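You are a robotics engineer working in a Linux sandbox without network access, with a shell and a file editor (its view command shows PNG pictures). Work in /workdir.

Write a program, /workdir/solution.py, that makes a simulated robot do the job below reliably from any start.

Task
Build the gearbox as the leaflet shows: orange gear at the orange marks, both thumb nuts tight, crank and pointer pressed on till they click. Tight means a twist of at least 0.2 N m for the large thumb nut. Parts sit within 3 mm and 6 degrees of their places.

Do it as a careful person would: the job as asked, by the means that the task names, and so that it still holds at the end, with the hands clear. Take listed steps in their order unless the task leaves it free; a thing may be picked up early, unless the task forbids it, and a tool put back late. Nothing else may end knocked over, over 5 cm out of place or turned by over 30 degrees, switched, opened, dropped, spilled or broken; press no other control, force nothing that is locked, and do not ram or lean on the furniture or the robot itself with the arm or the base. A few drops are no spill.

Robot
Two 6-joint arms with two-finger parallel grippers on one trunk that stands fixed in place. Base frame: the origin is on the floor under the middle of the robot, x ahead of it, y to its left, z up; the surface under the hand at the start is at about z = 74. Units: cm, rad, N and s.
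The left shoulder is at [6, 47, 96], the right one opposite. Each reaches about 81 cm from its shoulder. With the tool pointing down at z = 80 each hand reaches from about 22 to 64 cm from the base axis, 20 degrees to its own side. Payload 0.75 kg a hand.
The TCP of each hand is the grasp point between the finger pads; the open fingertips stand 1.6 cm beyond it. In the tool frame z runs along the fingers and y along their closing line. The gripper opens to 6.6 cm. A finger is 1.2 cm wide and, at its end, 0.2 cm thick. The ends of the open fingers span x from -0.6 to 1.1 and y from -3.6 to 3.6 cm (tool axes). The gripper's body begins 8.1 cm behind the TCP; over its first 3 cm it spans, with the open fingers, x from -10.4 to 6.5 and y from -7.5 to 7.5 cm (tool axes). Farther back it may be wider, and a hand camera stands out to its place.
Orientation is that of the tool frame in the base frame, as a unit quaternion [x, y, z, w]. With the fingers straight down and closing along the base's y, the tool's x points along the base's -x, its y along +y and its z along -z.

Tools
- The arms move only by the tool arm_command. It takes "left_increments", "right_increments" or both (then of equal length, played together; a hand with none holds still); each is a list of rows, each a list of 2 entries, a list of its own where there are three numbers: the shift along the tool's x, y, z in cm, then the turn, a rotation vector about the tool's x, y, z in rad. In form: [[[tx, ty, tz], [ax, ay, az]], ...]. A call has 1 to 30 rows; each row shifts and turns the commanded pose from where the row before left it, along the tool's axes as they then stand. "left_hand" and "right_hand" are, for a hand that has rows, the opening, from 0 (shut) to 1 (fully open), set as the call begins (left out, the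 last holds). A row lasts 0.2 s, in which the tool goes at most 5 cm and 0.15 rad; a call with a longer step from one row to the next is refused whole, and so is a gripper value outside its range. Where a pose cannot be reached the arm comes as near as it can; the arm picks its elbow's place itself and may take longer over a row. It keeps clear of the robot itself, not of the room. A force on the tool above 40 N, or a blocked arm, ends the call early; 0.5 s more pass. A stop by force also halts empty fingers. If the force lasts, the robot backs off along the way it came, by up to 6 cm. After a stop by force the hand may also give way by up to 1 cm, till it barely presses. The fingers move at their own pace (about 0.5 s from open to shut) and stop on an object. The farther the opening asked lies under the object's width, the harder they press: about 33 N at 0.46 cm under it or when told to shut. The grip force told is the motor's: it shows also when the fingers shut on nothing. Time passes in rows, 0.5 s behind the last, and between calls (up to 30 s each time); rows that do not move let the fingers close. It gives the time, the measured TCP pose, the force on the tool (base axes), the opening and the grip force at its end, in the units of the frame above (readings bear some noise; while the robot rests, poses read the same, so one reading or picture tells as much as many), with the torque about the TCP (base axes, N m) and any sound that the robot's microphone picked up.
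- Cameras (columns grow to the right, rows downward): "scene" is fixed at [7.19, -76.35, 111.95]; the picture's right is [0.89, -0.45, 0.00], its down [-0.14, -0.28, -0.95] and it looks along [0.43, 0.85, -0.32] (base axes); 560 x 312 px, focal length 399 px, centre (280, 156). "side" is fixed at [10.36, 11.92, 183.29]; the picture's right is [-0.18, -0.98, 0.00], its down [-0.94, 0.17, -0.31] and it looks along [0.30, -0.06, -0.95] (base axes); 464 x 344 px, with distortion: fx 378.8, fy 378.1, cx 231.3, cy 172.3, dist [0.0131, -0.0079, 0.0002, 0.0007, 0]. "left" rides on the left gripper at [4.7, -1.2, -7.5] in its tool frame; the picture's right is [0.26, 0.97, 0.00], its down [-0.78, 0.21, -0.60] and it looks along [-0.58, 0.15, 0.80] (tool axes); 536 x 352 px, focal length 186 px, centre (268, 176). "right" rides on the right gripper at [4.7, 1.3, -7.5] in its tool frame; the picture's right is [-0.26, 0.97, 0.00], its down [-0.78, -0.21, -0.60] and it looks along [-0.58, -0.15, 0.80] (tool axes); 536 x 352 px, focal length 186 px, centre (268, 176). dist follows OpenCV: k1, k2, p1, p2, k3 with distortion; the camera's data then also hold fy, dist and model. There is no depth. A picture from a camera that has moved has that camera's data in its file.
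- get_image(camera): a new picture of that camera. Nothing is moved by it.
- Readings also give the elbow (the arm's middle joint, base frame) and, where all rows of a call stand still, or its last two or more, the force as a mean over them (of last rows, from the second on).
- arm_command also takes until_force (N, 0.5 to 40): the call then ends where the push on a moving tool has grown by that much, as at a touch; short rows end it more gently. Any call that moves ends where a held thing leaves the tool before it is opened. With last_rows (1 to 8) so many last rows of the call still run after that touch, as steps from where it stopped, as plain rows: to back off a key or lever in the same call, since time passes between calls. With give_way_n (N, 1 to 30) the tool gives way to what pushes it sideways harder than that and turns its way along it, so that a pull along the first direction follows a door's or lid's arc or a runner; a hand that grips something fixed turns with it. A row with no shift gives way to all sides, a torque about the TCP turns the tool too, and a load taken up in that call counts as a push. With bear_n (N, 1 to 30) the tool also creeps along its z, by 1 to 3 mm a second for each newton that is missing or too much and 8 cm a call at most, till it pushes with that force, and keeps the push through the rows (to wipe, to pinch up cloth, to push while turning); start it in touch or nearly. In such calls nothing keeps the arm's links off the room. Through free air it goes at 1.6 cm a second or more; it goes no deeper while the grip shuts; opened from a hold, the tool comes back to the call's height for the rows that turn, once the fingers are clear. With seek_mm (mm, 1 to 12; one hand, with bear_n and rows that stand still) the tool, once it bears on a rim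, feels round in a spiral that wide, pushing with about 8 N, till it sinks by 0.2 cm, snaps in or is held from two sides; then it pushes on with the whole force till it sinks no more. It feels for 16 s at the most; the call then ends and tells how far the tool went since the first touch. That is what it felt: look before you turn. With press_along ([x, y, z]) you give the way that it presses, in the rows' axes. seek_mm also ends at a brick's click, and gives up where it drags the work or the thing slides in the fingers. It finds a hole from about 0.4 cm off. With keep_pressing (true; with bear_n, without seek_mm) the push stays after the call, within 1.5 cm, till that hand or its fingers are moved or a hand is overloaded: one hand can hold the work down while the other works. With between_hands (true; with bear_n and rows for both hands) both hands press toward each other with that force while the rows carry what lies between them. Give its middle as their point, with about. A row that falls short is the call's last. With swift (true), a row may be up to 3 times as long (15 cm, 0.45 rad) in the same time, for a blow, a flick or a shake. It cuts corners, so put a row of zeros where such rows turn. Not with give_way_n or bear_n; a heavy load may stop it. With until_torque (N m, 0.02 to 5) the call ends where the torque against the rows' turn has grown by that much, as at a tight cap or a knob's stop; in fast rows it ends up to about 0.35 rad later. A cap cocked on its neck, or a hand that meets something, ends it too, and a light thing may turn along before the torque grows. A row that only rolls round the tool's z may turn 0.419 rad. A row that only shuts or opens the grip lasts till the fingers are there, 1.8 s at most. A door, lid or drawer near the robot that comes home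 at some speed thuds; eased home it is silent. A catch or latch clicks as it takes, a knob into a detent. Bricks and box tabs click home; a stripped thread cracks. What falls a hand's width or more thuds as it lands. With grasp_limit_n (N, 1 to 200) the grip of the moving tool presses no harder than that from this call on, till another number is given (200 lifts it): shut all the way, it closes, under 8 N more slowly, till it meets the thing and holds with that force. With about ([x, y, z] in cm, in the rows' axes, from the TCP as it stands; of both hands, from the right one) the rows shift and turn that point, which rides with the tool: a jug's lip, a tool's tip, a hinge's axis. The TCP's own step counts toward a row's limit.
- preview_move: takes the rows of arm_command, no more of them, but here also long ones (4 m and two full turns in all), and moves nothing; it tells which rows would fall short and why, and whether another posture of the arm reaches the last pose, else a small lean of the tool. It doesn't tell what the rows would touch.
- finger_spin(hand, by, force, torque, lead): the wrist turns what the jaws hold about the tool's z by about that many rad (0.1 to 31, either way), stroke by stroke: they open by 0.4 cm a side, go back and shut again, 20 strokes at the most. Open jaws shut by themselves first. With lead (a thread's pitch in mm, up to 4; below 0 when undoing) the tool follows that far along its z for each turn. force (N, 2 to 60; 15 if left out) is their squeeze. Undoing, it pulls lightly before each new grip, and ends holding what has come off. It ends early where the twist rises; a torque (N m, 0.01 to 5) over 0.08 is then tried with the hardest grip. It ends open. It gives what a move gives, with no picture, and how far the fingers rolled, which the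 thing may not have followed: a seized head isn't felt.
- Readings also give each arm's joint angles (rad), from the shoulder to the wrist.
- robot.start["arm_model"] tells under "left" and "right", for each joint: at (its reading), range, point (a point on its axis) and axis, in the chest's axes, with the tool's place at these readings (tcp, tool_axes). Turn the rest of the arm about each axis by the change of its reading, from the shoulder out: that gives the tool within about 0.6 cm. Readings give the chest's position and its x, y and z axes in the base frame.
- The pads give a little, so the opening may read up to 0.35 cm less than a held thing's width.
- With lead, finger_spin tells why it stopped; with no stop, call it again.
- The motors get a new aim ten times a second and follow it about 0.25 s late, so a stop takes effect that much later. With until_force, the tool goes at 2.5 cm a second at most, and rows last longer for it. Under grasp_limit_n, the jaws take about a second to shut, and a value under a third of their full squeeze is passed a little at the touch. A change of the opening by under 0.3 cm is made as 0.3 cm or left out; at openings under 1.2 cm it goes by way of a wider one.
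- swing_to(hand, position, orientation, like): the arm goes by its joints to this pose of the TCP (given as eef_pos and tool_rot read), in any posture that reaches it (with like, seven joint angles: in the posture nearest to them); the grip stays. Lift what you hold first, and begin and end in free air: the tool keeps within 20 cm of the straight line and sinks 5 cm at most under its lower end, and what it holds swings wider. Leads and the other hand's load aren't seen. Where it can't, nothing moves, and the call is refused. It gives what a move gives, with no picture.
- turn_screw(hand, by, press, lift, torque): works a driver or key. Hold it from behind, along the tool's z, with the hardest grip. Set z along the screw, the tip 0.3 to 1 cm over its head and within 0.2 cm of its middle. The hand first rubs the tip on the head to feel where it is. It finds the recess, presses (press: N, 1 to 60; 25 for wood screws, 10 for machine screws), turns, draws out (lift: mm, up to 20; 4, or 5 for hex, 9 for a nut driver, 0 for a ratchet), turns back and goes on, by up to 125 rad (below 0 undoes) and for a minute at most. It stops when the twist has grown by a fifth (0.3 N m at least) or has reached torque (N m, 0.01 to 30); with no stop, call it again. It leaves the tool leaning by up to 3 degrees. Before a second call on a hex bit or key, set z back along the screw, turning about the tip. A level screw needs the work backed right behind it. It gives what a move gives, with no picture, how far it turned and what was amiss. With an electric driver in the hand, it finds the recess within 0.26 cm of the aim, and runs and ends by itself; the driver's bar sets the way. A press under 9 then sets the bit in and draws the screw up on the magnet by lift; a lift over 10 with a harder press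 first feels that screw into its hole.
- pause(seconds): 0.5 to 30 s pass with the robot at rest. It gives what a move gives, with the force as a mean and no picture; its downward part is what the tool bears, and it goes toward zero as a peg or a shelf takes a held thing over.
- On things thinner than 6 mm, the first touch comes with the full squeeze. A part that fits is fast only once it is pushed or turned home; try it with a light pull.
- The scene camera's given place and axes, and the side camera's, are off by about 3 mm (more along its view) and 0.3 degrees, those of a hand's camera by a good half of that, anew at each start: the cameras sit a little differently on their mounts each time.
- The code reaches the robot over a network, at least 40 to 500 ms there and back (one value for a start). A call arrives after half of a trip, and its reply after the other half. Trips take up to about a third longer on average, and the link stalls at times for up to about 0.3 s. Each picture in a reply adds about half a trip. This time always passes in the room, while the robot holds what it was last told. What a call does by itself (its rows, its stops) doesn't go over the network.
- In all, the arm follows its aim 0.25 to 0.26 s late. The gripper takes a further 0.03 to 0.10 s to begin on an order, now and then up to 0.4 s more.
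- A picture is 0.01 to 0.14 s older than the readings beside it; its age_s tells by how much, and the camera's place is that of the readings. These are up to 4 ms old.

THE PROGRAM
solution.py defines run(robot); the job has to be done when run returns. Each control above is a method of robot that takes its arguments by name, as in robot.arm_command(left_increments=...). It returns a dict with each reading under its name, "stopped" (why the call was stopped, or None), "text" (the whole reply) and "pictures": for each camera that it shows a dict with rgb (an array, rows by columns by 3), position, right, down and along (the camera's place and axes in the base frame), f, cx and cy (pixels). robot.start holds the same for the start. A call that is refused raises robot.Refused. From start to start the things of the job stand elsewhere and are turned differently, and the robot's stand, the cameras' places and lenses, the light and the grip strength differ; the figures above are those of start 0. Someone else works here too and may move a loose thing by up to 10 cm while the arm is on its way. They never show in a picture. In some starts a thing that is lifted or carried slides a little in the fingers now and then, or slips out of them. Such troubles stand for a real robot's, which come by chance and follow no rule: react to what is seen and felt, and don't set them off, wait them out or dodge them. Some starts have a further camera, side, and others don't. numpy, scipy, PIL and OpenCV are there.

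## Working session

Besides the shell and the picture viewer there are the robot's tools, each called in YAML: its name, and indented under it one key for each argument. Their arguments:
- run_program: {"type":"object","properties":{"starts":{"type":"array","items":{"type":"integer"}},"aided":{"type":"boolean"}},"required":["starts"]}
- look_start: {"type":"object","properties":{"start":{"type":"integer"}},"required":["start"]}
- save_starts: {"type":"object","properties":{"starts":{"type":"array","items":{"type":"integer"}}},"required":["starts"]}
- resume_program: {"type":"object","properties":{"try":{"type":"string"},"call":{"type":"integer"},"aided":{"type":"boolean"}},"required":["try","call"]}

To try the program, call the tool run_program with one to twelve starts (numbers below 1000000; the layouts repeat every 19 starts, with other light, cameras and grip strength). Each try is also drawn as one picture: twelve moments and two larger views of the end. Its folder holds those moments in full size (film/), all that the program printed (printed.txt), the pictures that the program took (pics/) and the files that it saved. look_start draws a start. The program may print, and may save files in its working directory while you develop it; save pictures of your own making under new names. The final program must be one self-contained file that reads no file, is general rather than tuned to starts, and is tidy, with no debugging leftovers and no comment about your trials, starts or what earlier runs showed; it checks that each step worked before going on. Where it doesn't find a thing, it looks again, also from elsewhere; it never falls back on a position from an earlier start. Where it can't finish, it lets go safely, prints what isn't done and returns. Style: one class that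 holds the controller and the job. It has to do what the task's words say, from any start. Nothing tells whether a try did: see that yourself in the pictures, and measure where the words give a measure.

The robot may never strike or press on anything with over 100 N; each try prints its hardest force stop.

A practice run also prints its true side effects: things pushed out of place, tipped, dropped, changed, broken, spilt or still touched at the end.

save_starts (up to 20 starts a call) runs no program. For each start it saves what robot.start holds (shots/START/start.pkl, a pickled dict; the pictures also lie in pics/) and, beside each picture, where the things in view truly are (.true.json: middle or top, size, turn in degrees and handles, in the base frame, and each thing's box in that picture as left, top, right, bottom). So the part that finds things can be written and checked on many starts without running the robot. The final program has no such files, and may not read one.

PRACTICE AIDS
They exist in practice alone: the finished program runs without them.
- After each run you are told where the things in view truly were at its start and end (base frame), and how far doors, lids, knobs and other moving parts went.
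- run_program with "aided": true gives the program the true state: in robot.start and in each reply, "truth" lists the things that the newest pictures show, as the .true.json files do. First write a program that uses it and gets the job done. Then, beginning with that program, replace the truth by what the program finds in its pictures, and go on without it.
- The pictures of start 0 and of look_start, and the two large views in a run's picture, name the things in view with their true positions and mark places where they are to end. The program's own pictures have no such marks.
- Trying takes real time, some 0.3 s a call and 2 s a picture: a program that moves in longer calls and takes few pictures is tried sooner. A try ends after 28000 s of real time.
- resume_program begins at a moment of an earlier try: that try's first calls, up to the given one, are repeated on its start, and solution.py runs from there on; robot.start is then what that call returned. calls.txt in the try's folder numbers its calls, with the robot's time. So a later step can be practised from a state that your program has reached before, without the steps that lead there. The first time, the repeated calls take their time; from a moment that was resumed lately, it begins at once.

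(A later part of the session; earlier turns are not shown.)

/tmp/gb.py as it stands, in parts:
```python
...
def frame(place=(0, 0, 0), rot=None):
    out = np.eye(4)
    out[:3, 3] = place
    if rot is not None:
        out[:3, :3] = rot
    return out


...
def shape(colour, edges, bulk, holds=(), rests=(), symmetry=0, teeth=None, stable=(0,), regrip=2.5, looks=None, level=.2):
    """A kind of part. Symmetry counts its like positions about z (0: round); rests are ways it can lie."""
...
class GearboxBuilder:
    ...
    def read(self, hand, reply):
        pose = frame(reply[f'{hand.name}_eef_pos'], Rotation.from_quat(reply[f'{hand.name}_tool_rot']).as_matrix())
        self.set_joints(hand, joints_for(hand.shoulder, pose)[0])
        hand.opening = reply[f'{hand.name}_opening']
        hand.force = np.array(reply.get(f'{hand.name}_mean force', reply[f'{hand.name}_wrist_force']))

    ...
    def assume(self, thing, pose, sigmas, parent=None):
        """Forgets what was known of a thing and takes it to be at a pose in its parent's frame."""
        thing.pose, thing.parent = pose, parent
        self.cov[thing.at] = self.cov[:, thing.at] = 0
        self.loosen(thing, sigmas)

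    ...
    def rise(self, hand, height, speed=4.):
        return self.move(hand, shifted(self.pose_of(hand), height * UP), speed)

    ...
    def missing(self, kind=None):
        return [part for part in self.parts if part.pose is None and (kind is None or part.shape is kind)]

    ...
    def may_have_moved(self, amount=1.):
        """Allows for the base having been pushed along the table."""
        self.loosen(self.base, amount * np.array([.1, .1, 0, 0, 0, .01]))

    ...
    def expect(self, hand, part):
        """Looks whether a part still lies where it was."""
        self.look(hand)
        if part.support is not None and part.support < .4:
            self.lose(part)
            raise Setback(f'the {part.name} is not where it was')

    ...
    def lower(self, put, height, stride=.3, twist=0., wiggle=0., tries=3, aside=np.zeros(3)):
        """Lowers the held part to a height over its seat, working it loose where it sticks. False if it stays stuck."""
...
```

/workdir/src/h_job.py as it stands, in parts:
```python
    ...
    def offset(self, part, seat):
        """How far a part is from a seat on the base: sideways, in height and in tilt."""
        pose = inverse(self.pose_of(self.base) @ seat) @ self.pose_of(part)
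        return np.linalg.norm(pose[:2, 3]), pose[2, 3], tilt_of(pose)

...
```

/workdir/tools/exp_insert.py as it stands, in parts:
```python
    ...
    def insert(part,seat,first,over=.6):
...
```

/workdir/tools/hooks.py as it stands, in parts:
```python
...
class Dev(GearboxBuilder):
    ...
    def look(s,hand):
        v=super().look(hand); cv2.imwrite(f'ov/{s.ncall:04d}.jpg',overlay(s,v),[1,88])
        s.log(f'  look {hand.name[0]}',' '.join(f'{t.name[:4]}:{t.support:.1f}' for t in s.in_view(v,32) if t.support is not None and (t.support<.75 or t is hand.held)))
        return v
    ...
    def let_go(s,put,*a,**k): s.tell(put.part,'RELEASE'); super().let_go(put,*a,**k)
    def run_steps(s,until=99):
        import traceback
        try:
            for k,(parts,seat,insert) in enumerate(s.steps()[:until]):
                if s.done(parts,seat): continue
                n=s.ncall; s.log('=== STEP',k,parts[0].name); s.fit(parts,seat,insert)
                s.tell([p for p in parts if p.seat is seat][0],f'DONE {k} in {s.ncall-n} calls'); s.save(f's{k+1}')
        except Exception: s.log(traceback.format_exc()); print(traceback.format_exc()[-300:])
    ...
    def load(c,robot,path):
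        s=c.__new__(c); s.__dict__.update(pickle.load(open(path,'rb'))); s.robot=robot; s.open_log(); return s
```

```bash
cd /workdir && cat src/h_job.py tools/hooks.py tools/build.py tools/off.py tools/sv.py tools/ov.py solution.py; ls runs | tail -30; du -sh runs; df -h /workdir | tail -1
```

```text
    # ------------------------------------------------------------ the job

    def offset(self, part, seat):
        """How far a part is from a seat on the base: sideways, in height and in tilt."""
        pose = inverse(self.pose_of(self.base) @ seat) @ self.pose_of(part)
        return np.linalg.norm(pose[:2, 3]), pose[2, 3], tilt_of(pose)

    def enter(self, put, mouth, depth, tries=3, aside=lambda: np.zeros(3), **options):
        """Brings the held part from above into the mouth of a hole or onto a pin, at a height over its seat."""
        for _ in range(tries):
            self.hover(put, mouth + .35, aside=aside)
            entered = self.lower(put, mouth - depth, aside=aside(), **options)
            self.may_have_moved(.5)
            self.check_hold(put.hand)
            if entered and self.height(put) < mouth - depth / 2:
                return True
            self.rise(put.hand, mouth + .4 - self.height(put), 2.)
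        return False

    def twist_home(self, put):
        """Twists a bearing down its pocket, as long as it sinks."""
        aim, idle = self.carrying_pose(put, 0), 0
        self.move(put.hand, shifted(aim, .38 * UP), 1.5)
        for _ in range(7):
            before = self.height(put)
            self.work(put, aim, .24, .1 * (before > .42) * (1 + idle))
            idle = idle + 1 if before - self.height(put) < .025 else 0
            if self.height(put) < .04 or idle > (self.height(put) > .15):
                break
        self.may_have_moved(.5)
        self.check_hold(put.hand)
        return self.height(put) < .22

    def fit_lower_bearing(self, put):
        self.carry(put, 2.2)
        for _ in range(3):
            self.hover(put, .85)
            if self.twist_home(put):
                break
            self.rise(put.hand, .8, 2.)
        self.let_go(put, [.05, .05, .08, .04, .04, 0])
        self.rise(put.hand, 1.5)

    def fit_gear(self, put):
        gear, across = put.part, self.pose_of(self.base)[:3, 1]
        aside = 2.2 * across * np.sign(across @ (put.hand.shoulder - self.seat_of(put)[:3, 3]))
        self.carry(put, 3., aside)
        self.hover(put, 2.1, .25, 2, lambda: aside)
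        for _ in range(2):
            if self.enter(put, 1.47, .45, wiggle=.09) and self.lower(put, .05, twist=.2, tries=5):
                break
        self.may_have_moved(.5)
        self.check_hold(put.hand)
        if self.height(put) > .9:
            raise Setback(f'the {gear.name} did not go into its bearing')
        self.let_go(put, [.04, .04, .1, .03, .03, .1], np.array([put.seat[0, 3], 0, DECK]))
        self.rise(put.hand, 2.5)

    def fit_sleeve(self, put):
        mouth = STUD_TOP - DECK
        self.carry(put, mouth + 2)
        if not self.enter(put, mouth, .7, wiggle=.09):
            raise Setback('the sleeve did not go over its stud')
        self.lower(put, .6, 1.8, wiggle=.1)
        self.lower(put, .1, wiggle=.1)
        self.may_have_moved(2.)
        self.let_go(put, np.zeros(6))
        self.assume(put.part, put.seat, [.03, .03, .1, .003, .003, 0], self.base)
        self.rise(put.hand, 4.)

    def fit_bridge(self, put):
        mouth = STUD_TOP - put.seat[2, 3]
        self.carry(put, mouth + 2.)
        if not self.enter(put, mouth, .7, wiggle=.09, twist=.015):
            raise Setback('the bridge did not go over the studs')
        self.lower(put, .05, .5, wiggle=.1, twist=.015)
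        self.may_have_moved()
        for gear in self.gears:
            self.loosen(gear, [.02, .02, .02, .015, .015, .05], np.array([gear.seat[0, 3], 0, DECK]))
        self.check_hold(put.hand)
        self.let_go(put, [.05, .05, .15, .02, .02, .005])
        self.rise(put.hand, 4.)

    def fit_upper_bearing(self, put):
        gear = min(self.gears, key=lambda gear: abs(gear.seat[0, 3] - put.seat[0, 3]))
        top = lambda: apply(self.pose_of(gear), [0, 0, gear.shape.points[:, 2].max()]) - self.seat_of(put)[:3, 3]
        aside = lambda: top() * [1, 1, 0]
        self.carry(put, top()[2] + 1.8)
        for _ in range(3):
            if not self.enter(put, top()[2], .42, aside=aside, wiggle=.09):
                raise Setback(f'the bearing did not go over the shaft of the {gear.name}')
            self.move(put.hand, self.carrying_pose(put, min(.75, self.height(put))), 2.)
            self.loosen(gear, [.02, .02, .02, .02, .02, .05], np.array([gear.seat[0, 3], 0, DECK]))
            self.check_hold(put.hand)
            if self.twist_home(put):
                break
        self.let_go(put, [.05, .05, .08, .04, .04, 0])
        self.rise(put.hand, 1.5)

    def pick_up(self, parts, seat):
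        """Takes one of the parts so that it can be put on a seat, with stops on the table where that needs another grip."""
        for _ in range(5):
            self.find_lost()
            for shift in (0, 1, -1):
                if all(part.pose is None or part.seat is not None for part in parts):
                    self.survey(shift)
            loose = [part for part in parts if part.pose is not None and part.seat is None]
            targets = lambda: np.array([self.pose_of(self.base) @ spun(seat, angle) for angle in self.spins(parts[0])])
            loose.sort(key=lambda part: np.linalg.norm((self.pose_of(part) - targets()[0])[:3, 3]))
            plans = ((part, self.plan(part, shifted_all(targets(), .2))) for part in loose)
            part, plan = next((pair for pair in plans if pair[1]), (None, None))
            if plan is None:
                raise Unfinished(f'no {parts[0].name} was found that can be taken')
            self.take(part, plan)
            put = self.aim_at(plan.hand, shifted_all(targets(), .2), self.base) if plan.final else None
            if put:
                put.seat = shifted(put.seat, -.2 * UP)
                return put
            self.set_down(plan.hand, None if plan.final else plan.targets)
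        raise Setback(f'no good grip was found on the {parts[0].name}')

    def spins(self, part):
        return (0, np.pi) if part is self.bridge else np.arange(24) * np.pi / 12

    def fit(self, parts, seat, insert):
        """Puts one of the parts on a seat and checks that it sits there, in several attempts if need be."""
        for _ in range(6):
            try:
                put = self.pick_up(parts, seat)
                insert(put)
                self.expect(put.hand, put.part)
                aside, height, tilt = self.offset(put.part, seat)
                if aside < .25 and height < .25 and tilt < .1:
                    put.part.seat = seat
                    return
            except Setback as setback:
                print(f'{setback}; trying again')
                for hand in self.hands:
                    if hand.held:
                        self.set_down(hand)
        raise Unfinished(f'the {parts[0].name} could not be fitted')

    def steps(self):
        at = lambda x, z: frame([x, 0, z])
        return ([(self.bearings, at(x, 1.65), self.fit_lower_bearing) for x in POCKETS]
                + [([gear], at(x, 1.), self.fit_gear) for x, gear in zip(POCKETS, self.gears)]
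                + [(self.sleeves, at(x, DECK), self.fit_sleeve) for x in STUDS]
                + [([self.bridge], at(0, 7.15), self.fit_bridge)]
                + [(self.bearings, at(x, 7.7), self.fit_upper_bearing) for x in POCKETS])

    def done(self, parts, seat):
        return any(part.seat is not None and np.allclose(part.seat, seat) for part in parts)
from off import *
import os
KEYS=('time','stopped')
class Dev(GearboxBuilder):
    def __init__(s,robot):
        super().__init__(robot); s.ncall=0; s.npic=0; s.truth={}; s.moves=[]; s.t0=time.time(); s.open_log(); s.keep(robot.start)
    def open_log(s): s.f=open('log.txt','a'); os.makedirs('ov',exist_ok=True)
    def log(s,*a): print(f'[{s.ncall} {s.reply["time"]:.0f}s]',*a,file=s.f,flush=True)
    def keep(s,r):
        if r.get('truth'): s.truth=r['truth']
    def call(s,tool,**k):
        r=super().call(tool,**k); s.ncall+=1; s.keep(r)
        extra={a:b for a,b in r.items() if not any(a.startswith(p) for p in('left_','right_','chest','left joints','right joints')) and a not in('time','text','pictures','truth','stopped','stops so far') and len(a)<36}
        if r['stopped'] or extra or 'out of reach' in r['text'] or tool not in('arm_command','swing_to'): s.log('  !!',tool,r['stopped'],extra,'OUT OF REACH'*('out of reach' in r['text']))
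        return r
    def follow(s,hand,path,opening=None,**o):
        e=hand.error[:6]+hand.error[6:]; r=super().follow(hand,path,opening,**o)
        goal=links(hand.shoulder,np.array(path[-1])-e)[0]; at=links(hand.shoulder,hand.joints)[0]
        extra=''
        if hand.held and s.base.pose is not None:
            B=inverse(s.pose_of(s.base))@s.pose_of(hand.held); extra=f'part {B[:3,3].round(2)} {B[:2,2].round(2)}'
        s.log(f'  move {hand.name[0]} n={len(path)} err',((at-goal)[:3,3]*10).round(1),'F',hand.force.round(0),'push',np.linalg.norm(o.get('push',0)),extra)
        return r
    def photograph(s,hand):
        real=s.robot.get_image
        def spy(**k): r=real(**k); s.keep(r); s.raw=r['pictures'][hand.name]; return r
        class P: get_image=staticmethod(spy)
        rb=s.robot; s.robot=P
        try: v=super().photograph(hand)
        finally: s.robot=rb
        s.ncall+=1; s.npic+=1; return v
    def look(s,hand):
        v=super().look(hand); cv2.imwrite(f'ov/{s.ncall:04d}.jpg',overlay(s,v),[1,88])
        s.log(f'  look {hand.name[0]}',' '.join(f'{t.name[:4]}:{t.support:.1f}' for t in s.in_view(v,32) if t.support is not None and (t.support<.75 or t is hand.held)))
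        return v
    def inspect(s,kind,place):
        before=s.missing(kind); super().inspect(kind,place)
        s.log('INSPECT',before[0].name,place.round(1),'->',[(apply(s.pose_of(p),kind.centre).round(1).tolist(),round(np.degrees(tilt_of(p.pose))),round(p.found.value,2),p.found.rests,p.support and round(p.support,2)) for p in before if p.pose is not None].__repr__().replace('np.float64',''))
    def take(s,part,plan):
        s.log('TAKE',part.name,plan.hand.name,'cost',round(plan.cost,2),'grip',np.degrees(plan.grip.tilt).round(),'final',plan.final,'at',apply(s.pose_of(part),part.shape.centre).round(1),'tilt',round(np.degrees(tilt_of(s.pose_of(part)))))
        super().take(part,plan); G=plan.grip.frame@part.pose; s.log('  in hand',G[:3,3].round(2),G[:2,2].round(2),'open',plan.hand.opening)
    def refit(s,view,part,poses):
        a=part.pose; super().refit(view,part,poses); s.log('  REFIT',part.name,(part.pose-a)[:3,3].round(2),np.degrees(turn_vector(part.pose[:3,:3]@a[:3,:3].T)).round())
    def work(s,put,aim,twist,wiggle,*a,**k):
        s.log('  work',twist,round(wiggle,2)); return super().work(put,aim,twist,wiggle,*a,**k)
    def lose(s,part): s.log('LOSE',part.name); super().lose(part)
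    def let_go(s,put,*a,**k): s.tell(put.part,'RELEASE'); super().let_go(put,*a,**k)
    def run_steps(s,until=99):
        import traceback
        try:
            for k,(parts,seat,insert) in enumerate(s.steps()[:until]):
                if s.done(parts,seat): continue
                n=s.ncall; s.log('=== STEP',k,parts[0].name); s.fit(parts,seat,insert)
                s.tell([p for p in parts if p.seat is seat][0],f'DONE {k} in {s.ncall-n} calls'); s.save(f's{k+1}')
        except Exception: s.log(traceback.format_exc()); print(traceback.format_exc()[-300:])
    def other(s,cam,tag=''):
        r=s.robot.get_image(camera=cam); s.ncall+=1; s.keep(r); P=r['pictures'][cam]; cv2.imwrite(f'ov/{s.ncall:04d}_{cam}.jpg',P['rgb'][...,::-1],[1,92]); return P
    def true_of(s,part):
        name=[n for n,L in groups(s).items() if any(p is part for p in L)]
        T=[t for t in s.truth if name and t['name']==name[0]]
        if not T: return None
        c=apply(s.pose_of(part),part.shape.centre); t=min(T,key=lambda t:np.linalg.norm(c-t['centre']))
        return t
    def tell(s,part,tag=''):
        t=s.true_of(part); P=s.pose_of(part); B=inverse(s.pose_of(s.base))@P
        s.log(tag,part.name,'in base',B[:3,3].round(2),'axis',B[:2,2].round(3),'| est',apply(P,part.shape.centre).round(2),'| true',t and (t['centre'],t['tilt'],t['foot_top_z']))
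    def save(s,name):
        d={k:v for k,v in s.__dict__.items() if k not in('robot','f','raw')}; pickle.dump(d,open(f'{name}.pkl','wb')); s.log('SAVED',name,s.ncall)
    @classmethod
    def load(c,robot,path):
        s=c.__new__(c); s.__dict__.update(pickle.load(open(path,'rb'))); s.robot=robot; s.open_log(); return s
import glob,sys
def source(): return ''.join(open(f).read() for f in sorted(glob.glob('/workdir/src/[a-z]_*.py')))
def module():
    import types
    m=types.ModuleType('gb'); sys.modules['gb']=m; s=source(); open('/tmp/gb.py','w').write(s); exec(compile(s,'/tmp/gb.py','exec'),m.__dict__); return m
import sys,time,pickle,glob; sys.path.insert(0,'/workdir/tools')
import build; gb=build.module(); from gb import *
from sheet import sheet
import dev
np.set_printoptions(precision=3,suppress=True,linewidth=200)
def tpose(t,shape):
    z=t['foot_top_z'][0]; return frame([*t['centre'][:2],z],about_z(np.radians(t['yaw'])))
def groups(b): return {'gearbox base':[b.base],'red-sealed bearing':b.bearings,'pillar sleeve':b.sleeves,'bearing bridge':[b.bridge],**{g.name+' shaft':[g] for g in b.gears}}
def from_truth(b,T,sig=(.3,.3,.05,.005,.005,.03)):
    for name,L in groups(b).items():
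        for th,t in zip(L,[t for t in T if t['name']==name]):
            if t['tilt']<5: b.assume(th,tpose(t,th.shape),sig if th is not b.base else (.05,.05,.01,.001,.001,.006))
def overlay(b,view,things=None,scale=2,crop=None):
    im=cv2.resize((255*np.clip(view.rgb[...,::-1]/255,0,1)**.8).astype(np.uint8),None,fx=scale,fy=scale,interpolation=cv2.INTER_CUBIC)
    seen=b.in_view(view); tc=inverse(b.pose_of(view.hand.camera))
    for t in things or seen:
        s=b.visible_outline(view,t,seen)
        if not len(s.points): continue
        px=project(view,apply(tc@b.pose_of(t),s.points)); col=(255,255,0) if t.support is None else (0,255,0) if t.support>.6 else (0,0,255)
        if 'green' in t.name and col[0]==col[2]==0: col=(255,0,255)
        for p in px: cv2.circle(im,tuple(np.round((p+.5)*scale*8-4).astype(int)),5,col,-1,cv2.LINE_AA,3)
    return im if crop is None else im[crop[1]*scale:crop[3]*scale,crop[0]*scale:crop[2]*scale]
class Fake:
    def __init__(s,start): s.start=start
    def get_image(s,camera): return {'pictures':{camera:s.pic}}
from off import *
def survey(n):
    d=pickle.load(open(glob.glob(f'/workdir/runs/01[45]_start{n}/survey.pkl')[-1],'rb')); rb=Fake(d['start']); b=GearboxBuilder(rb); return d,rb,b
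def shot(b,rb,s):
    for h in b.hands: b.read(h,s['reply'])
    rb.pic=s['pic']; return b.photograph([h for h in b.hands if h.name==s['hand']][0])
def all_truth(d):
    T={}
    for s in d['shots']:
        for t in s['truth']: T[t['name'],tuple(np.round(np.array(t['centre'])/2))]=t
    return list(T.values())
def true_err(b,T,part):
    name=[n for n,L in groups(b).items() if any(p is part for p in L)]
    c=apply(b.pose_of(part),part.shape.centre)
    if not name: return f'{c.round(1)}t{np.degrees(tilt_of(part.pose)):.0f}'
    t=min([t for t in T if t['name']==name[0]],key=lambda t:np.linalg.norm(c-t['centre'])); e=c-t['centre']
    if part is b.base: e[2]=0
    dt=np.degrees(tilt_of(part.pose))-t['tilt']
    return f'{np.linalg.norm(e):.1f}'+(f'/t{dt:.0f}' if abs(dt)>6 else '')
def replay(n):
    d,rb,b=survey(n); V=[]
    for s in d['shots']:
        v=shot(b,rb,s)
        if s['tag']=='mount': b.fit_mount(v); continue
        if s['tag']=='find':
            f=b.recognise([v],b.base.shape,1.)
            if f:
                if b.base.pose is None: b.assume(b.base,f[0].pose,[4,4,.01,.001,.001,.3])
                b.sight(v,b.base,f[0].pose)
        else:
            b.cov[v.hand.at, v.hand.at][6:, 6:] += np.diag(np.square(.25 * JOINT_WANDER)); b.correct(v,b.in_view(v,32.)); b.map_table(v)
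            if s['tag']=='cal': b.find_leaflet()
        V.append(v)
    return d,rb,b,V
import sys,cv2,glob,numpy as np
from sheet import sheet
run=glob.glob(f'/workdir/runs/{sys.argv[1]}*')[0]; a=sys.argv[2:]
crop=(236,60,836,460); cols=2; sc=1
while not a[0].isdigit():
    o=a.pop(0)
    if o=='full': crop=None; sc=.6
    elif o=='small': cols=3; sc=.7
    elif o.startswith('c='): crop=tuple(map(int,o[2:].split(',')))
    elif o.startswith('s='): sc=float(o[2:])
    elif o.startswith('n='): cols=int(o[2:])
ims=[cv2.imread(glob.glob(f'{run}/ov/{int(n):04d}*.jpg')[0]) for n in a]
if crop: ims=[i[crop[1]:crop[3],crop[0]:crop[2]] for i in ims]
cv2.imwrite('/workdir/view/a.png',sheet(ims,cols,sc,a))
import sys; sys.path.insert(0,'/workdir/tools')
from hooks import *
def run(robot):
    b=Dev(robot); b.get_ready(); b.log('MISSING',[p.name for p in b.missing()])
    for p in b.parts:
        if p.pose is not None: b.tell(p)
    b.save('s0'); b.run_steps()
    print('real',time.time()-b.t0)
009_start20
009_start21
009_start22
009_start23
009_start24
009_start25
009_start26
009_start27
009_start28
010_start14
010_start5
011_start14
011_start5
012_start14
013_start13
013_start9
014_start29
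014_start30
014_start31
014_start32
014_start33
014_start34
014_start35
014_start36
014_start37
014_start38
015_start43
015_start47
015_start51
015_start52
1.4G	runs
/dev/vda        252G  3.1G   79G   4% /
```

```bash
cd /workdir && ls start0/pics view pics shots | head -80; cat runs/015_start47/log.txt | grep -v '^\[.*\]   \(move\|look\)' | tail -70
```

```text
pics:

shots:
0
1
10
11
12
13
14
15
16
17
18
2
3
4
5
6
7
8
9

start0/pics:
000_left.json
000_left.png
000_right.json
000_right.png
000_scene.json
000_scene.png
000_side.json
000_side.png

view:
a.png
b.png
f19.png
f20.png
f21.png
f22.png
f23.png
f24.png
f25.png
f26.png
f27.png
f28.png
f29L.png
f29R.png
f30L.png
f30R.png
f31L.png
f31R.png
f32L.png
f32R.png
f33L.png
f33R.png
f34L.png
f34R.png
f35L.png
f35R.png
f36L.png
f36R.png
f37L.png
f37R.png
f38L.png
f38R.png
s0_left.png
s0_right.png
s0_scene.png
s0_side.png
scene0.png
scene1.png
scene2.png
side0.png
side1.png
side2.png
top7.png
top9.png
[278 608s]   work 0.24 0.1
[279 614s]   work 0.24 0.0
[280 620s]   work 0.24 0.0
[282 626s] RELEASE bearing in base [ 5.99 -0.02  1.83] axis [0.022 0.011] | est [ 44.71 -12.38  76.22] | true ([44.5, -12.2, 76.1], 1, [75.6, 76.5])
[286 630s] DONE 3 in 32 calls bearing in base [ 6.01 -0.02  1.81] axis [0.021 0.01 ] | est [ 44.71 -12.41  76.21] | true ([44.5, -12.2, 76.1], 1, [75.6, 76.5])
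[286 630s] SAVED s4 286
[286 630s] === STEP 4 orange gear
[286 630s] TAKE orange gear left cost 0.54 grip 15.0 final True at [55.5 16.5 79. ] tilt 0
[298 652s]   in hand [-0.09 -0.   -0.14] [0. 0.] open 0.82
[307 665s]   work 0.0 0.09
[309 671s]   work 0.0 0.18
[311 676s]   work 0.0 0.27
[316 685s]   work 0.2 0.0
[319 691s]   work 0.2 0.0
[322 697s] RELEASE orange gear in base [-5.93 -0.    1.2 ] axis [-0.025 -0.014] | est [44.01 -0.26 79.85] | true ([44.1, -0.2, 79.8], 1, [75.1, 84.5])
[325 700s] DONE 4 in 39 calls orange gear in base [-5.96 -0.02  1.22] axis [-0.011 -0.003] | est [44.04 -0.3  79.88] | true ([44.2, -0.2, 79.8], 1, [75.1, 84.5])
[325 700s] SAVED s5 325
[325 700s] === STEP 5 blue gear
[325 700s] TAKE blue gear right cost 0.13 grip 8.0 final True at [34.2 -2.1 77.8] tilt 1
[335 720s]   in hand [-0.   -0.05  0.13] [0.01 0.  ] open 0.82
[355 742s] RELEASE blue gear in base [-1.99 -0.03  1.12] axis [-0.     0.004] | est [44.1  -4.38 78.96] | true ([44.3, -4.2, 78.9], 1, [75.0, 82.8])
[358 745s] DONE 5 in 33 calls blue gear in base [-2.   -0.02  1.12] axis [ 0.01  -0.015] | est [44.04 -4.41 78.96] | true ([44.2, -4.2, 78.9], 1, [75.0, 82.8])
[358 745s] SAVED s6 358
[358 745s] === STEP 6 yellow gear
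[358 745s] TAKE yellow gear left cost 2.52 grip 29.0 final True at [33.1 23.1 77.9] tilt 0
[373 770s]   in hand [ 0.04  0.05 -0.  ] [ 0.01 -0.01] open 0.82
[391 794s]   work 0.0 0.09
[398 804s] RELEASE yellow gear in base [1.94 0.06 1.12] axis [-0.    -0.007] | est [44.19 -8.25 78.96] | true ([44.3, -8.2, 79.0], 1, [75.1, 82.9])
[401 807s] DONE 6 in 43 calls yellow gear in base [ 1.96 -0.    1.15] axis [-0.005  0.015] | est [44.23 -8.28 79.  ] | true ([44.4, -8.2, 79.0], 2, [75.0, 82.9])
[401 807s] SAVED s7 401
[401 807s] === STEP 7 green gear
[401 807s] TAKE green gear left cost 4.07 grip 36.0 final True at [42.6 40.6 78.7] tilt 0
[411 824s]   in hand [-0.01  0.08 -0.04] [ 0.02 -0.01] open 0.84
[429 849s]   work 0.2 0.0
[432 854s] RELEASE green gear in base [ 5.99 -0.07  1.21] axis [0.003 0.006] | est [ 44.26 -12.32  79.85] | true ([44.5, -12.2, 79.8], 0, [75.1, 84.4])
[435 858s] DONE 7 in 34 calls green gear in base [ 6.01 -0.07  1.15] axis [-0.006  0.013] | est [ 44.3  -12.28  79.79] | true ([44.5, -12.2, 79.7], 1, [75.0, 84.5])
[435 858s] SAVED s8 435
[435 858s] === STEP 8 sleeve
[435 858s] TAKE sleeve left cost 0.16 grip 8.0 final True at [51.1 28.1 76.7] tilt 1
[447 875s]   in hand [-0.1  -0.04  0.03] [-0.02  0.01] open 1.48
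[460 891s]   REFIT sleeve [0.04 0.   0.3 ] [0. 0. 0.]
[466 900s] RELEASE sleeve in base [-10.21  -0.09   2.31] axis [0.003 0.002] | est [43.87  3.91 78.81] | true ([44.0, 4.1, 79.3], 0, [76.8, 81.8])
[469 904s] LOSE sleeve
[489 954s] INSPECT sleeve [38.6 22.6 75. ] -> []
[496 972s] INSPECT sleeve [ 56.8 -21.9  75. ] -> []
[541 1066s] INSPECT sleeve [51.5 42.4 76.7] -> []
[547 1082s] INSPECT sleeve [44.3 12.3 75. ] -> []
[553 1096s] INSPECT sleeve [28.1 25.2 75. ] -> []
[560 1114s] INSPECT sleeve [ 56.1 -21.8  76.7] -> []
[567 1136s] INSPECT sleeve [31.2  3.6 75. ] -> []
[611 1220s] INSPECT sleeve [51.4 42.3 76.7] -> []
[618 1240s] INSPECT sleeve [ 52.8 -34.8  75. ] -> []
[624 1255s] INSPECT sleeve [ 48.2 -23.6  75. ] -> []
[631 1275s] INSPECT sleeve [47.1 19.1 75. ] -> []
[638 1293s] INSPECT sleeve [ 22.6 -31.9  75. ] -> []
[682 1389s] INSPECT sleeve [ 52.9 -44.1  75. ] -> []
[688 1402s] INSPECT sleeve [ 64.7 -21.9  75. ] -> []
[694 1416s] INSPECT sleeve [ 53.6 -28.1  75. ] -> []
[701 1437s] INSPECT sleeve [58.7  1.4 75. ] -> []
[707 1452s] INSPECT sleeve [24.3 13.3 75. ] -> []
[707 1452s] Traceback (most recent call last):
  File "/workdir/tools/hooks.py", line 53, in run_steps
    n=s.ncall; s.log('=== STEP',k,parts[0].name); s.fit(parts,seat,insert)
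                                                  ~~~~~^^^^^^^^^^^^^^^^^^^
  File "/tmp/gb.py", line 1637, in fit
    put = self.pick_up(parts, seat)
  File "/tmp/gb.py", line 1621, in pick_up
    raise Unfinished(f'no {parts[0].name} was found that can be taken')
gb.Unfinished: no sleeve was found that can be taken
```

View /workdir/start0/pics/000_scene.png

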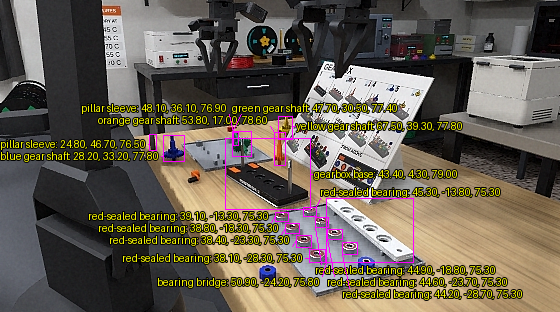

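```bash
cd /workdir && python - <<'E'
import re
p='src/h_job.py'; s=open(p).read()
s=s.replace("""        self.lower(put, .1, wiggle=.1)
        self.may_have_moved(2.)
        self.let_go(put, np.zeros(6))
        self.assume(put.part, put.seat, [.03, .03, .1, .003, .003, 0], self.base)
        self.rise(put.hand, 4.)
""","""        self.lower(put, .1, wiggle=.1)
        self.may_have_moved(2.)
        self.let_go(put, np.zeros(6))
        self.assume(put.part, put.seat, [.03, .03, .1, .003, .003, 0], self.base)
        self.rise(put.hand, 4.)
""")
s=s.replace("""                self.expect(put.hand, put.part)
                aside, height, tilt = self.offset(put.part, seat)
                if aside < .25 and height < .25 and tilt < .1:
""","""                self.look(put.hand)
                aside, height, tilt = self.offset(put.part, seat)
                if aside < .4 and height < (.45 if put.part.shape.teeth else .3) and tilt < .1:
""")
open(p,'w').write(s)
E
cat > solution.py <<'E'
import sys; sys.path.insert(0,'/workdir/tools')
from hooks import *
def run(robot):
    b=Dev.load(robot,'/workdir/runs/015_start47/s8.pkl')
    print([p.name for p in b.missing()])
    for p in b.missing():
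        if p.name=='sleeve': b.assume(p,frame([56.0,-21.9,74.2]),[.3,.3,.1,.01,.01,.1])
    b.run_steps()
E
grep -n "sleeve" runs/015_start47/log.txt | head -20; python - <<'E'
import json,glob
for f in sorted(glob.glob('/workdir/shots/9/pics/*scene.true.json')):
    for t in json.load(open(f)): 
        print(t if isinstance(t,str) else (t['name'],t['centre'],t.get('foot_top_z')))
E
```

```text
96:[95 217s] INSPECT sleeve [51.1 28.  76.7] -> [([51.2, 27.9, 76.3], 2, (0.62), True, (1.0))]
103:[101 237s] INSPECT sleeve [51.7 42.2 76.7] -> []
110:[107 253s] INSPECT sleeve [53.1 16.2 76.7] -> []
118:[114 273s] INSPECT sleeve [ 55.  -21.1  76.7] -> []
125:[121 290s] INSPECT sleeve [15.4 60.9 76.7] -> []
157:[146 362s] MISSING ['sleeve']
165:[146 362s]  sleeve in base [-34.08   7.44   0.08] axis [-0.02  -0.012] | est [51.15 28.07 76.58] | true ([51.2, 28.1, 76.9], 0, [74.4, 79.4])
522:[435 858s] === STEP 8 sleeve
523:[435 858s] TAKE sleeve left cost 0.16 grip 8.0 final True at [51.1 28.1 76.7] tilt 1
549:[460 891s]   REFIT sleeve [0.04 0.   0.3 ] [0. 0. 0.]
556:[466 900s] RELEASE sleeve in base [-10.21  -0.09   2.31] axis [0.003 0.002] | est [43.87  3.91 78.81] | true ([44.0, 4.1, 79.3], 0, [76.8, 81.8])
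559:[469 904s] LOSE sleeve
580:[489 954s] INSPECT sleeve [38.6 22.6 75. ] -> []
588:[496 972s] INSPECT sleeve [ 56.8 -21.9  75. ] -> []
634:[541 1066s] INSPECT sleeve [51.5 42.4 76.7] -> []
641:[547 1082s] INSPECT sleeve [44.3 12.3 75. ] -> []
648:[553 1096s] INSPECT sleeve [28.1 25.2 75. ] -> []
656:[560 1114s] INSPECT sleeve [ 56.1 -21.8  76.7] -> []
664:[567 1136s] INSPECT sleeve [31.2  3.6 75. ] -> []
709:[611 1220s] INSPECT sleeve [51.4 42.3 76.7] -> []
time_s
things
```

```bash
cd /workdir && sed -i 's/frame(\[56.0,-21.9,74.2\])/frame([51.5,42.3,74.3])/' solution.py && cat solution.py
```

```text
import sys; sys.path.insert(0,'/workdir/tools')
from hooks import *
def run(robot):
    b=Dev.load(robot,'/workdir/runs/015_start47/s8.pkl')
    print([p.name for p in b.missing()])
    for p in b.missing():
        if p.name=='sleeve': b.assume(p,frame([51.5,42.3,74.3]),[.3,.3,.1,.01,.01,.1])
    b.run_steps()
```

resume_program:
  try: "015_start47"
  call: 435
  aided: true

```text
start 47: the program ran to its end; ended at 1767 s after 536 calls; force stops 0; side effects: gb bearing2 on the floor; picture: runs/016_start47/film.png
truly, at the start (base frame, cm): gearbox base middle [45.4, -6.2, 79.0], turned -87.0 degrees; orange gear shaft middle [55.5, 16.7, 79.0], turned -62.0 degrees; blue gear shaft middle [34.4, -2.0, 77.8], turned 96.0 degrees; yellow gear shaft middle [33.2, 23.2, 77.8], turned -67.0 degrees; green gear shaft middle [42.8, 40.7, 78.6], turned -139.0 degrees; red-sealed bearing middle [49.6, -23.3, 75.3], turned -92.0 degrees; red-sealed bearing middle [49.4, -28.3, 75.3], turned -92.0 degrees; red-sealed bearing middle [49.3, -33.2, 75.3], turned -92.0 degrees; red-sealed bearing middle [49.2, -38.2, 75.3], turned -92.0 degrees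; red-sealed bearing middle [43.4, -23.1, 75.3], turned -92.0 degrees; red-sealed bearing middle [43.2, -28.1, 75.3], turned -92.0 degrees; red-sealed bearing middle [43.1, -33.1, 75.3], turned -92.0 degrees; red-sealed bearing middle [43.0, -38.1, 75.3], turned -92.0 degrees; bearing bridge middle [55.6, -33.4, 75.8], turned -92.0 degrees; pillar sleeve middle [51.2, 28.1, 76.9], turned -70.0 degrees; pillar sleeve middle [51.6, 42.2, 76.5], turned -120.0 degrees
truly, at the end (base frame, cm): gearbox base middle [44.3, -6.2, 79.0], turned -88.0 degrees; orange gear shaft middle [44.3, -0.1, 79.7], turned -81.0 degrees; blue gear shaft middle [44.3, -4.2, 78.9], turned 88.0 degrees; yellow gear shaft middle [44.6, -8.1, 79.0], turned -19.0 degrees; green gear shaft middle [44.6, -12.1, 79.7], turned -108.0 degrees; red-sealed bearing middle [44.3, -4.2, 76.0], turned -145.0 degrees; red-sealed bearing middle [44.5, -12.2, 76.1], turned 176.0 degrees; red-sealed bearing middle [5.2, -28.0, 0.4], turned -132.0 degrees; red-sealed bearing middle [49.1, -38.3, 75.3], turned -91.0 degrees; red-sealed bearing middle [44.2, -0.2, 76.0], turned -79.0 degrees; red-sealed bearing middle [44.4, -8.2, 76.1], turned -126.0 degrees; red-sealed bearing middle [44.4, 0.0, 83.8], turned -97.0 degrees; red-sealed bearing middle [32.4, -3.9, 74.4], turned 19.0 degrees; bearing bridge middle [44.4, -6.2, 81.6], turned -88.0 degrees; pillar sleeve middle [44.0, 4.0, 78.6], turned -96.0 degrees; pillar sleeve middle [44.6, -16.4, 78.6], turned 168.0 degrees
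['sleeve']
the bearing slipped out of the fingers; trying again
the bearing did not go over the shaft of the orange gear; trying again
the bearing slipped out of the fingers; trying again
the bearing did not go over the shaft of the orange gear; trying again
the bearing did not go over the shaft of the orange gear; trying again
   n=s.ncall; s.log('=== STEP',k,parts[0].name); s.fit(parts,seat,insert)
                                                  ~~~~~^^^^^^^^^^^^^^^^^^^
  File "/tmp/gb.py", line 1649, in fit
    raise Unfinished(f'the {parts[0].name} could not be fitted')
gb.Unfinished: the bearing could not be fitted
```

```bash
cd /workdir; cut -c1-170 runs/016_start47/log.txt | sed -n '1,260p' | grep -v 'look . *$' | awk '/STEP 9/{f=1} f' | head -200
```

```text
[518 999s] === STEP 9 sleeve
[518 999s] TAKE sleeve left cost 2.67 grip 0.0 final False at [51.4 42.2 76.7] tilt 0
[519 1004s]   move l n=20 err [-0.8  1.1 -0.4] F [-0. -1.  0.] push 0.0 
[521 1007s]   move l n=7 err [-1.5  0.8 -0.8] F [1. 0. 2.] push 0.0 
[523 1009s]   move l n=4 err [-1.8  1.2 -0.6] F [ 1. -0.  1.] push 0.0 
[524 1010s]   move l n=2 err [-0.5  0.7 -0.7] F [-3.  0.  1.] push 0.0 
[525 1011s]   move l n=2 err [-0.1  0.5 -0.3] F [-1.  1. -0.] push 0.0 
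[528 1014s]   move l n=7 err [ 0.9 -0.3  2.9] F [ 2. -1. -2.] push 0.0 part [-48.32   8.06   2.98] [ 0.   -0.01]
[529 1014s]   look l slee:1.0
[529 1014s]   in hand [ 0.   -0.02  0.01] [-0.    0.01] open 1.48
[531 1023s]   move l n=35 err [-1.  -1.2  0.1] F [ 0. -0.  1.] push 0.0 part [ -8.36 -12.29   2.07] [ 0. -0.]
[532 1023s]   look l slee:1.0
[533 1025s]   move l n=4 err [-1.1  0.5 -1.5] F [-0.  0.  1.] push 0.0 part [ -8.58 -12.25   0.53] [ 0. -0.]
[534 1025s]   look l slee:1.0
[535 1027s]   move l n=2 err [-1.3  1.6 -2.8] F [-0. -0. -1.] push 0.0 part [ -8.75 -12.32   0.41] [0.01 0.  ]
[536 1027s]   look l slee:1.0
[537 1029s]   move l n=3 err [ 0.7 -2.   2.5] F [ 1. -2. -2.] push 0.0 part [ -8.31 -12.09   0.38] [-0. -0.]
[537 1029s] RELEASE sleeve in base [ -8.31 -12.09   0.38] axis [-0.004 -0.004] | est [32.08  1.79 76.89] | true ([32.2, 1.9, 77.0], 1, [74.4, 79.5])
[539 1032s]   move l n=8 err [-0.2  0.5  0.4] F [ 1.  0. -2.] push 0.0 
[540 1032s] TAKE sleeve right cost 0.17 grip 8.0 final True at [32.   1.9 76.8] tilt 1
[541 1038s]   move l n=26 err [-0.8 -0.8  0. ] F [ 2. -1.  0.] push 0.0 
[542 1044s]   move r n=25 err [-1.   1.  -0.4] F [1. 1. 2.] push 0.0 
[544 1047s]   move r n=7 err [ 1.8  0.4 -1.4] F [0. 0. 1.] push 0.0 
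[545 1047s]   look r yell:0.3
[546 1049s]   move r n=4 err [ 0.2 -0.5 -2.1] F [-1. -1.  0.] push 0.0 
[547 1050s]   move r n=2 err [-0.7 -0.8 -2.2] F [ 0.  2. -1.] push 0.0 
[548 1051s]   move r n=2 err [-0.2 -0.1 -0.7] F [ 0.  0. -2.] push 0.0 
[549 1051s]   look r yell:0.2
[551 1055s]   move r n=7 err [ 0.3 -0.1 -1.3] F [ 1.  0. -2.] push 0.0 part [ -8.44 -12.     2.47] [0.01 0.  ]
[552 1055s]   look r oran:0.5 yell:0.7 slee:1.0
[552 1055s]   in hand [ 0.03 -0.    0.02] [-0.  0.] open 1.48
[553 1060s]   move r n=19 err [-0.2 -1.8 -4.7] F [-1.  0. -0.] push 0.0 part [10.39 -0.08 11.47] [-0.  0.]
[554 1060s]   look r gree:0.7 slee:0.6
[554 1060s]   REFIT sleeve [-0.   0.   0.3] [ 0. -1. -0.]
[555 1062s]   move r n=3 err [ 1.6 -1.  -0. ] F [ 3.  3. -1.] push 0.0 part [10.3   0.13 10.25] [-0.  0.]
[556 1062s]   look r slee:0.5
[556 1062s]   REFIT sleeve [0. 0. 0.] [0. 0. 0.]
[557 1063s]   move r n=2 err [-0.7  0.2 -2.2] F [-3. -2. -1.] push 0.0 part [10.18 -0.1  10.03] [-0.  0.]
[558 1063s]   look r slee:0.6
[558 1063s]   REFIT sleeve [0. 0. 0.] [0. 0. 0.]
[559 1065s]   move r n=2 err [-0.6  0.8 -2.1] F [-3. -3.  0.] push 0.0 part [10.1  -0.07 10.04] [ 0. -0.]
[560 1065s]   look r slee:0.6
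[560 1065s]   REFIT sleeve [-0.03  0.   -0.3 ] [0. 0. 0.]
[561 1066s]   move r n=2 err [ 0.4  0.  -1.3] F [-4. -4. -1.] push 0.0 part [10.18 -0.   10.12] [0. 0.]
[562 1066s]   look r slee:0.6
[562 1066s]   REFIT sleeve [0. 0. 0.] [0. 0. 0.]
[563 1068s]   move r n=4 err [0.1 0.5 2.6] F [-4. -5.  2.] push 0.0 part [10.13 -0.02 10.21] [0. 0.]
[563 1068s]   work 0.0 0.09
[564 1073s]   move r n=17 err [-1.3 -0.4 -2.6] F [-3. -3.  0.] push 2.0 part [10.28 -0.18  9.92] [-0.01  0.01]
[565 1074s]   move r n=3 err [-1.3  0.3  2.7] F [-1.  0. -0.] push 0.0 part [10.19 -0.17  9.9 ] [-0.01  0.  ]
[565 1074s]   work 0.0 0.18
[566 1078s]   move r n=17 err [-1.4 -0.9 -3.4] F [-3. -2.  0.] push 2.0 part [10.29 -0.18  9.51] [-0.    0.01]
[567 1080s]   move r n=3 err [-1.4 -0.2 -2.1] F [-4. -4.  1.] push 0.0 part [10.24 -0.21  9.01] [-0.    0.01]
[568 1081s]   move r n=3 err [-1.5 -0.3 -2.2] F [ 1.  2. -1.] push 0.0 part [10.24 -0.2   8.99] [-0.    0.01]
[569 1081s]   look r slee:0.5
[569 1081s]   REFIT sleeve [-1.05  0.   -0.26] [  0. -18.   0.]
[570 1083s]   move r n=6 err [-0.7  0.9 14.9] F [-10.  -9.  17.] push 0.0 part [10.06 -0.05  8.95] [ 0.01 -0.01]
[570 1083s]   work 0.0 0.1
[571 1087s]   move r n=17 err [-1.3  0.9 -0.1] F [-6. -5.  2.] push 2.0 part [10.11 -0.16  8.91] [-0.    0.01]
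[572 1089s]   move r n=5 err [-0.5  1.4 14.8] F [-6. -6. 19.] push 0.0 part [10.05 -0.06  8.6 ] [0. 0.]
[572 1089s]   work 0.0 0.2
[573 1093s]   move r n=17 err [-1.3  1.  -1.3] F [-3. -4.  1.] push 2.0 part [10.11 -0.14  8.43] [-0.  0.]
[574 1095s]   move r n=5 err [-0.9  1.1 16.8] F [-6. -4. 21.] push 0.0 part [10.07 -0.08  8.3 ] [ 0. -0.]
[574 1095s]   work 0.0 0.3
[575 1099s]   move r n=17 err [-1.2  0.  -3.4] F [-5. -3. -1.] push 2.0 part [10.21 -0.15  7.94] [-0.  0.]
[576 1101s]   move r n=5 err [-1.8  0.2 -0.4] F [-3.  1.  2.] push 0.0 part [10.18 -0.21  6.1 ] [-0.  0.]
[577 1103s]   move r n=5 err [-2.1  0.1 -0.1] F [-3. -1.  3.] push 0.0 part [10.19 -0.25  4.34] [-0.    0.01]
[578 1104s]   move r n=4 err [-1.7  0.4 -0.9] F [-3.  0.  2.] push 0.0 part [10.16 -0.21  2.67] [-0.    0.01]
[579 1106s]   move r n=3 err [-1.7  0.   0. ] F [-1. -0.  6.] push 0.0 part [10.19 -0.19  2.37] [0.   0.01]
[580 1107s]   move r n=2 err [-1.7  0.1  1.2] F [-6. -4.  4.] push 0.0 part [10.2  -0.19  2.38] [-0.    0.01]
[580 1107s] RELEASE sleeve in base [10.2  -0.19  2.38] axis [-0.004  0.005] | est [ 44.32 -16.6   78.87] | true ([44.7, -16.4, 78.6], 1, [76.1, 81.1])
[582 1110s]   move r n=8 err [0.1 0.  0.3] F [ 0.  0. -2.] push 0.0 
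[583 1110s]   look r slee:0.0
[583 1110s] DONE 9 in 65 calls sleeve in base [10.2  -0.    2.15] axis [-0.  0.] | est [ 44.51 -16.57  78.64] | true ([44.6, -16.4, 78.6], 0, [76.1, 81.1])
[583 1110s] SAVED s10 583
[583 1110s] === STEP 10 bridge
[583 1110s] TAKE bridge right cost 0.33 grip 0.0 final True at [ 55.4 -33.7  75.8] tilt 0
[584 1115s]   move r n=20 err [-0.3 -0.2 -0.8] F [-1.  0.  1.] push 0.0 
[586 1118s]   move r n=8 err [ 0.4 -0.1 -0.3] F [0. 0. 1.] push 0.0 
[588 1120s]   move r n=4 err [0.6 0.2 0.1] F [ 0. -0.  2.] push 0.0 
[591 1124s]   move r n=7 err [1.9 0.3 0.6] F [ 3.  0. -2.] push 0.0 part [27.59 10.65  3.9 ] [ 0.   -0.01]
[592 1124s]   look r brid:1.0
[592 1124s]   in hand [-0.04 -0.    0.01] [-0. -0.] open 3.55
[593 1129s]   move r n=21 err [-0.1  0.5 -0.8] F [0. 0. 0.] push 0.0 part [ 0.01 -0.06 11.75] [-0.  0.]
[594 1129s]   look r brid:1.0
[595 1131s]   move r n=4 err [ 1.4 -0.6 -0.6] F [1. 0. 1.] push 0.0 part [ 0.07  0.14 10.19] [-0. -0.]
[596 1131s]   look r brid:1.0
[597 1133s]   move r n=2 err [-0.1  0.5  0.8] F [ 0. -0. -3.] push 0.0 part [-0.05 -0.01 10.33] [-0. -0.]
[598 1133s]   look r brid:1.0
[599 1135s]   move r n=3 err [-0.   0.7 -0.4] F [0. 1. 1.] push 0.0 part [-0.06 -0.    9.99] [-0.  0.]
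[600 1136s]   move r n=3 err [0.4 0.  0.8] F [ 4.  3. -1.] push 0.0 part [-0.    0.03  9.81] [-0.  0.]
[601 1137s]   move r n=3 err [-0.2 -0.9 -2.5] F [1. 1. 1.] push 0.0 part [ 0.09 -0.03  9.18] [-0.  0.]
[602 1138s]   move r n=2 err [-0.1 -0.7 -1.7] F [-2. -3.  0.] push 0.0 part [ 0.07 -0.03  9.03] [-0.  0.]
[603 1138s]   look r brid:1.0
[604 1140s]   move r n=4 err [-0.9 -1.1 -2.3] F [-1. -2.  0.] push 0.0 part [ 0.12 -0.1   8.27] [-0.01  0.  ]
[605 1142s]   move r n=3 err [ 0.1 -0.2 -0.2] F [ 0. -0.  1.] push 0.0 part [0.02 0.01 7.97] [-0. -0.]
[606 1143s]   move r n=4 err [-0.2 -0.3  0.1] F [-2. -1.  2.] push 0.0 part [ 0.03 -0.03  7.5 ] [-0.  0.]
[607 1145s]   move r n=3 err [-0.1 -0.2  2.9] F [-4. -4.  6.] push 0.0 part [ 0.02 -0.01  7.49] [-0.  0.]
[607 1145s]   work 0.015 0.1
[608 1149s]   move r n=17 err [0.1 0.2 0.4] F [-5. -6.  3.] push 2.0 part [-0.01 -0.    7.5 ] [-0.01  0.01]
[609 1150s]   move r n=3 err [0.1 0.1 2.9] F [0. 2. 1.] push 0.0 part [-0.01  0.01  7.5 ] [-0.  0.]
[609 1150s]   work 0.015 0.2
[610 1154s]   move r n=17 err [-0.3 -0.1  0.4] F [-3. -5.  4.] push 2.0 part [ 0.   -0.03  7.49] [0. 0.]
[611 1156s]   move r n=3 err [0.  0.1 2.8] F [-6. -7.  4.] push 0.0 part [-0.02  0.    7.48] [0. 0.]
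[611 1156s]   work 0.015 0.3
[612 1160s]   move r n=17 err [-0.5 -0.5  0.4] F [-3. -4.  3.] push 2.0 part [ 0.05 -0.04  7.49] [-0. -0.]
[613 1161s]   move r n=3 err [0.  0.  2.9] F [-6. -7.  3.] push 0.0 part [-0.    0.    7.49] [-0.  0.]
[614 1161s]   look r brid:0.9
[614 1161s] RELEASE bridge in base [0.05 0.   7.37] axis [ 0.01 -0.  ] | est [44.3  -6.4  81.87] | true ([44.4, -6.2, 81.6], 0, [81.1, 82.1])
[616 1165s]   move r n=8 err [ 0.5  0.4 -1.3] F [ 1.  1. -1.] push 0.0 
[617 1165s]   look r oran:0.7
[617 1165s] DONE 10 in 34 calls bridge in base [ 0.06 -0.01  7.24] axis [ 0.002 -0.003] | est [44.29 -6.41 81.74] | true ([44.4, -6.2, 81.6], 0, [81.1, 82.1])
[617 1165s] SAVED s11 617
[617 1165s] === STEP 11 bearing
[617 1165s] TAKE bearing right cost 1.37 grip 15.0 final True at [ 42.9 -33.4  75.3] tilt 1
[618 1171s]   move r n=25 err [ 0.9  1.  -0.2] F [0. 0. 2.] push 0.0 
[620 1174s]   move r n=8 err [ 1.2  0.9 -0.1] F [1. 0. 2.] push 0.0 
[622 1176s]   move r n=4 err [-0.1 -0.6 -1.1] F [-0.  1.  0.] push 0.0 
[623 1177s]   move r n=2 err [-0.2  0.4 -0.7] F [-0. -0. -3.] push 0.0 
[626 1181s]   move r n=7 err [-0.7  0.  -1.1] F [-0.  0. -2.] push 0.0 part [27.04 -2.14  3.23] [-0. -0.]
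[627 1181s]   look r bear:1.0
[627 1181s]   in hand [-0.1   0.01  0.02] [ 0.02 -0.01] open 2.48
[628 1187s]   move r n=24 err [-1.3 -0.4 -2. ] F [1. 1. 0.] push 0.0 part [-5.9  -0.27 12.02] [-0.01  0.01]
[629 1187s]   look r brid:0.7 bear:1.0
[630 1189s]   move r n=4 err [-0.6 -0.8 -2.6] F [-1. -1.  1.] push 0.0 part [-5.82  0.02 10.57] [-0.    0.01]
[631 1189s]   look r bear:1.0
[632 1190s]   move r n=2 err [-1.1 -0.4 -2.1] F [ 4.  6. -2.] push 0.0 part [-5.87 -0.01 10.61] [-0. -0.]
[633 1190s]   look r bear:1.0
[634 1192s]   move r n=2 err [-0.2 -2.  -2.5] F [-2. -2. -1.] push 0.0 part [-5.71  0.07 10.57] [-0.  0.]
[635 1192s]   look r bear:1.0
[636 1194s]   move r n=2 err [-0.6 -1.5 -1.6] F [-4. -5. -1.] push 0.0 part [-5.76  0.03 10.67] [-0.    0.01]
[637 1194s]   look r bear:1.0
[638 1196s]   move r n=3 err [-0.9 -2.2 -1.3] F [-2. -2.  3.] push 0.0 part [-5.68 -0.   10.27] [-0.01  0.01]
[639 1197s]   move r n=3 err [-0.2  0.3  1.6] F [1. 0. 6.] push 0.0 part [-5.95  0.09 10.25] [ 0. -0.]
[639 1197s]   work 0.0 0.09
[640 1201s]   move r n=17 err [-0.6 -0.3 -0.3] F [-3. -4.  2.] push 2.0 part [-5.88  0.05 10.19] [-0.  0.]
[641 1202s]   move r n=2 err [1. 1. 2.] F [ 2.  4. -2.] push 0.0 part [-6.03  0.22 10.24] [ 0.01 -0.  ]
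[642 1202s]   look r brid:0.7 bear:1.0
[643 1205s]   move r n=7 err [ 2.9  3.  13.8] F [-2. -3. 12.] push 0.0 part [-6.35  0.34  9.81] [ 0.03 -0.02]
```

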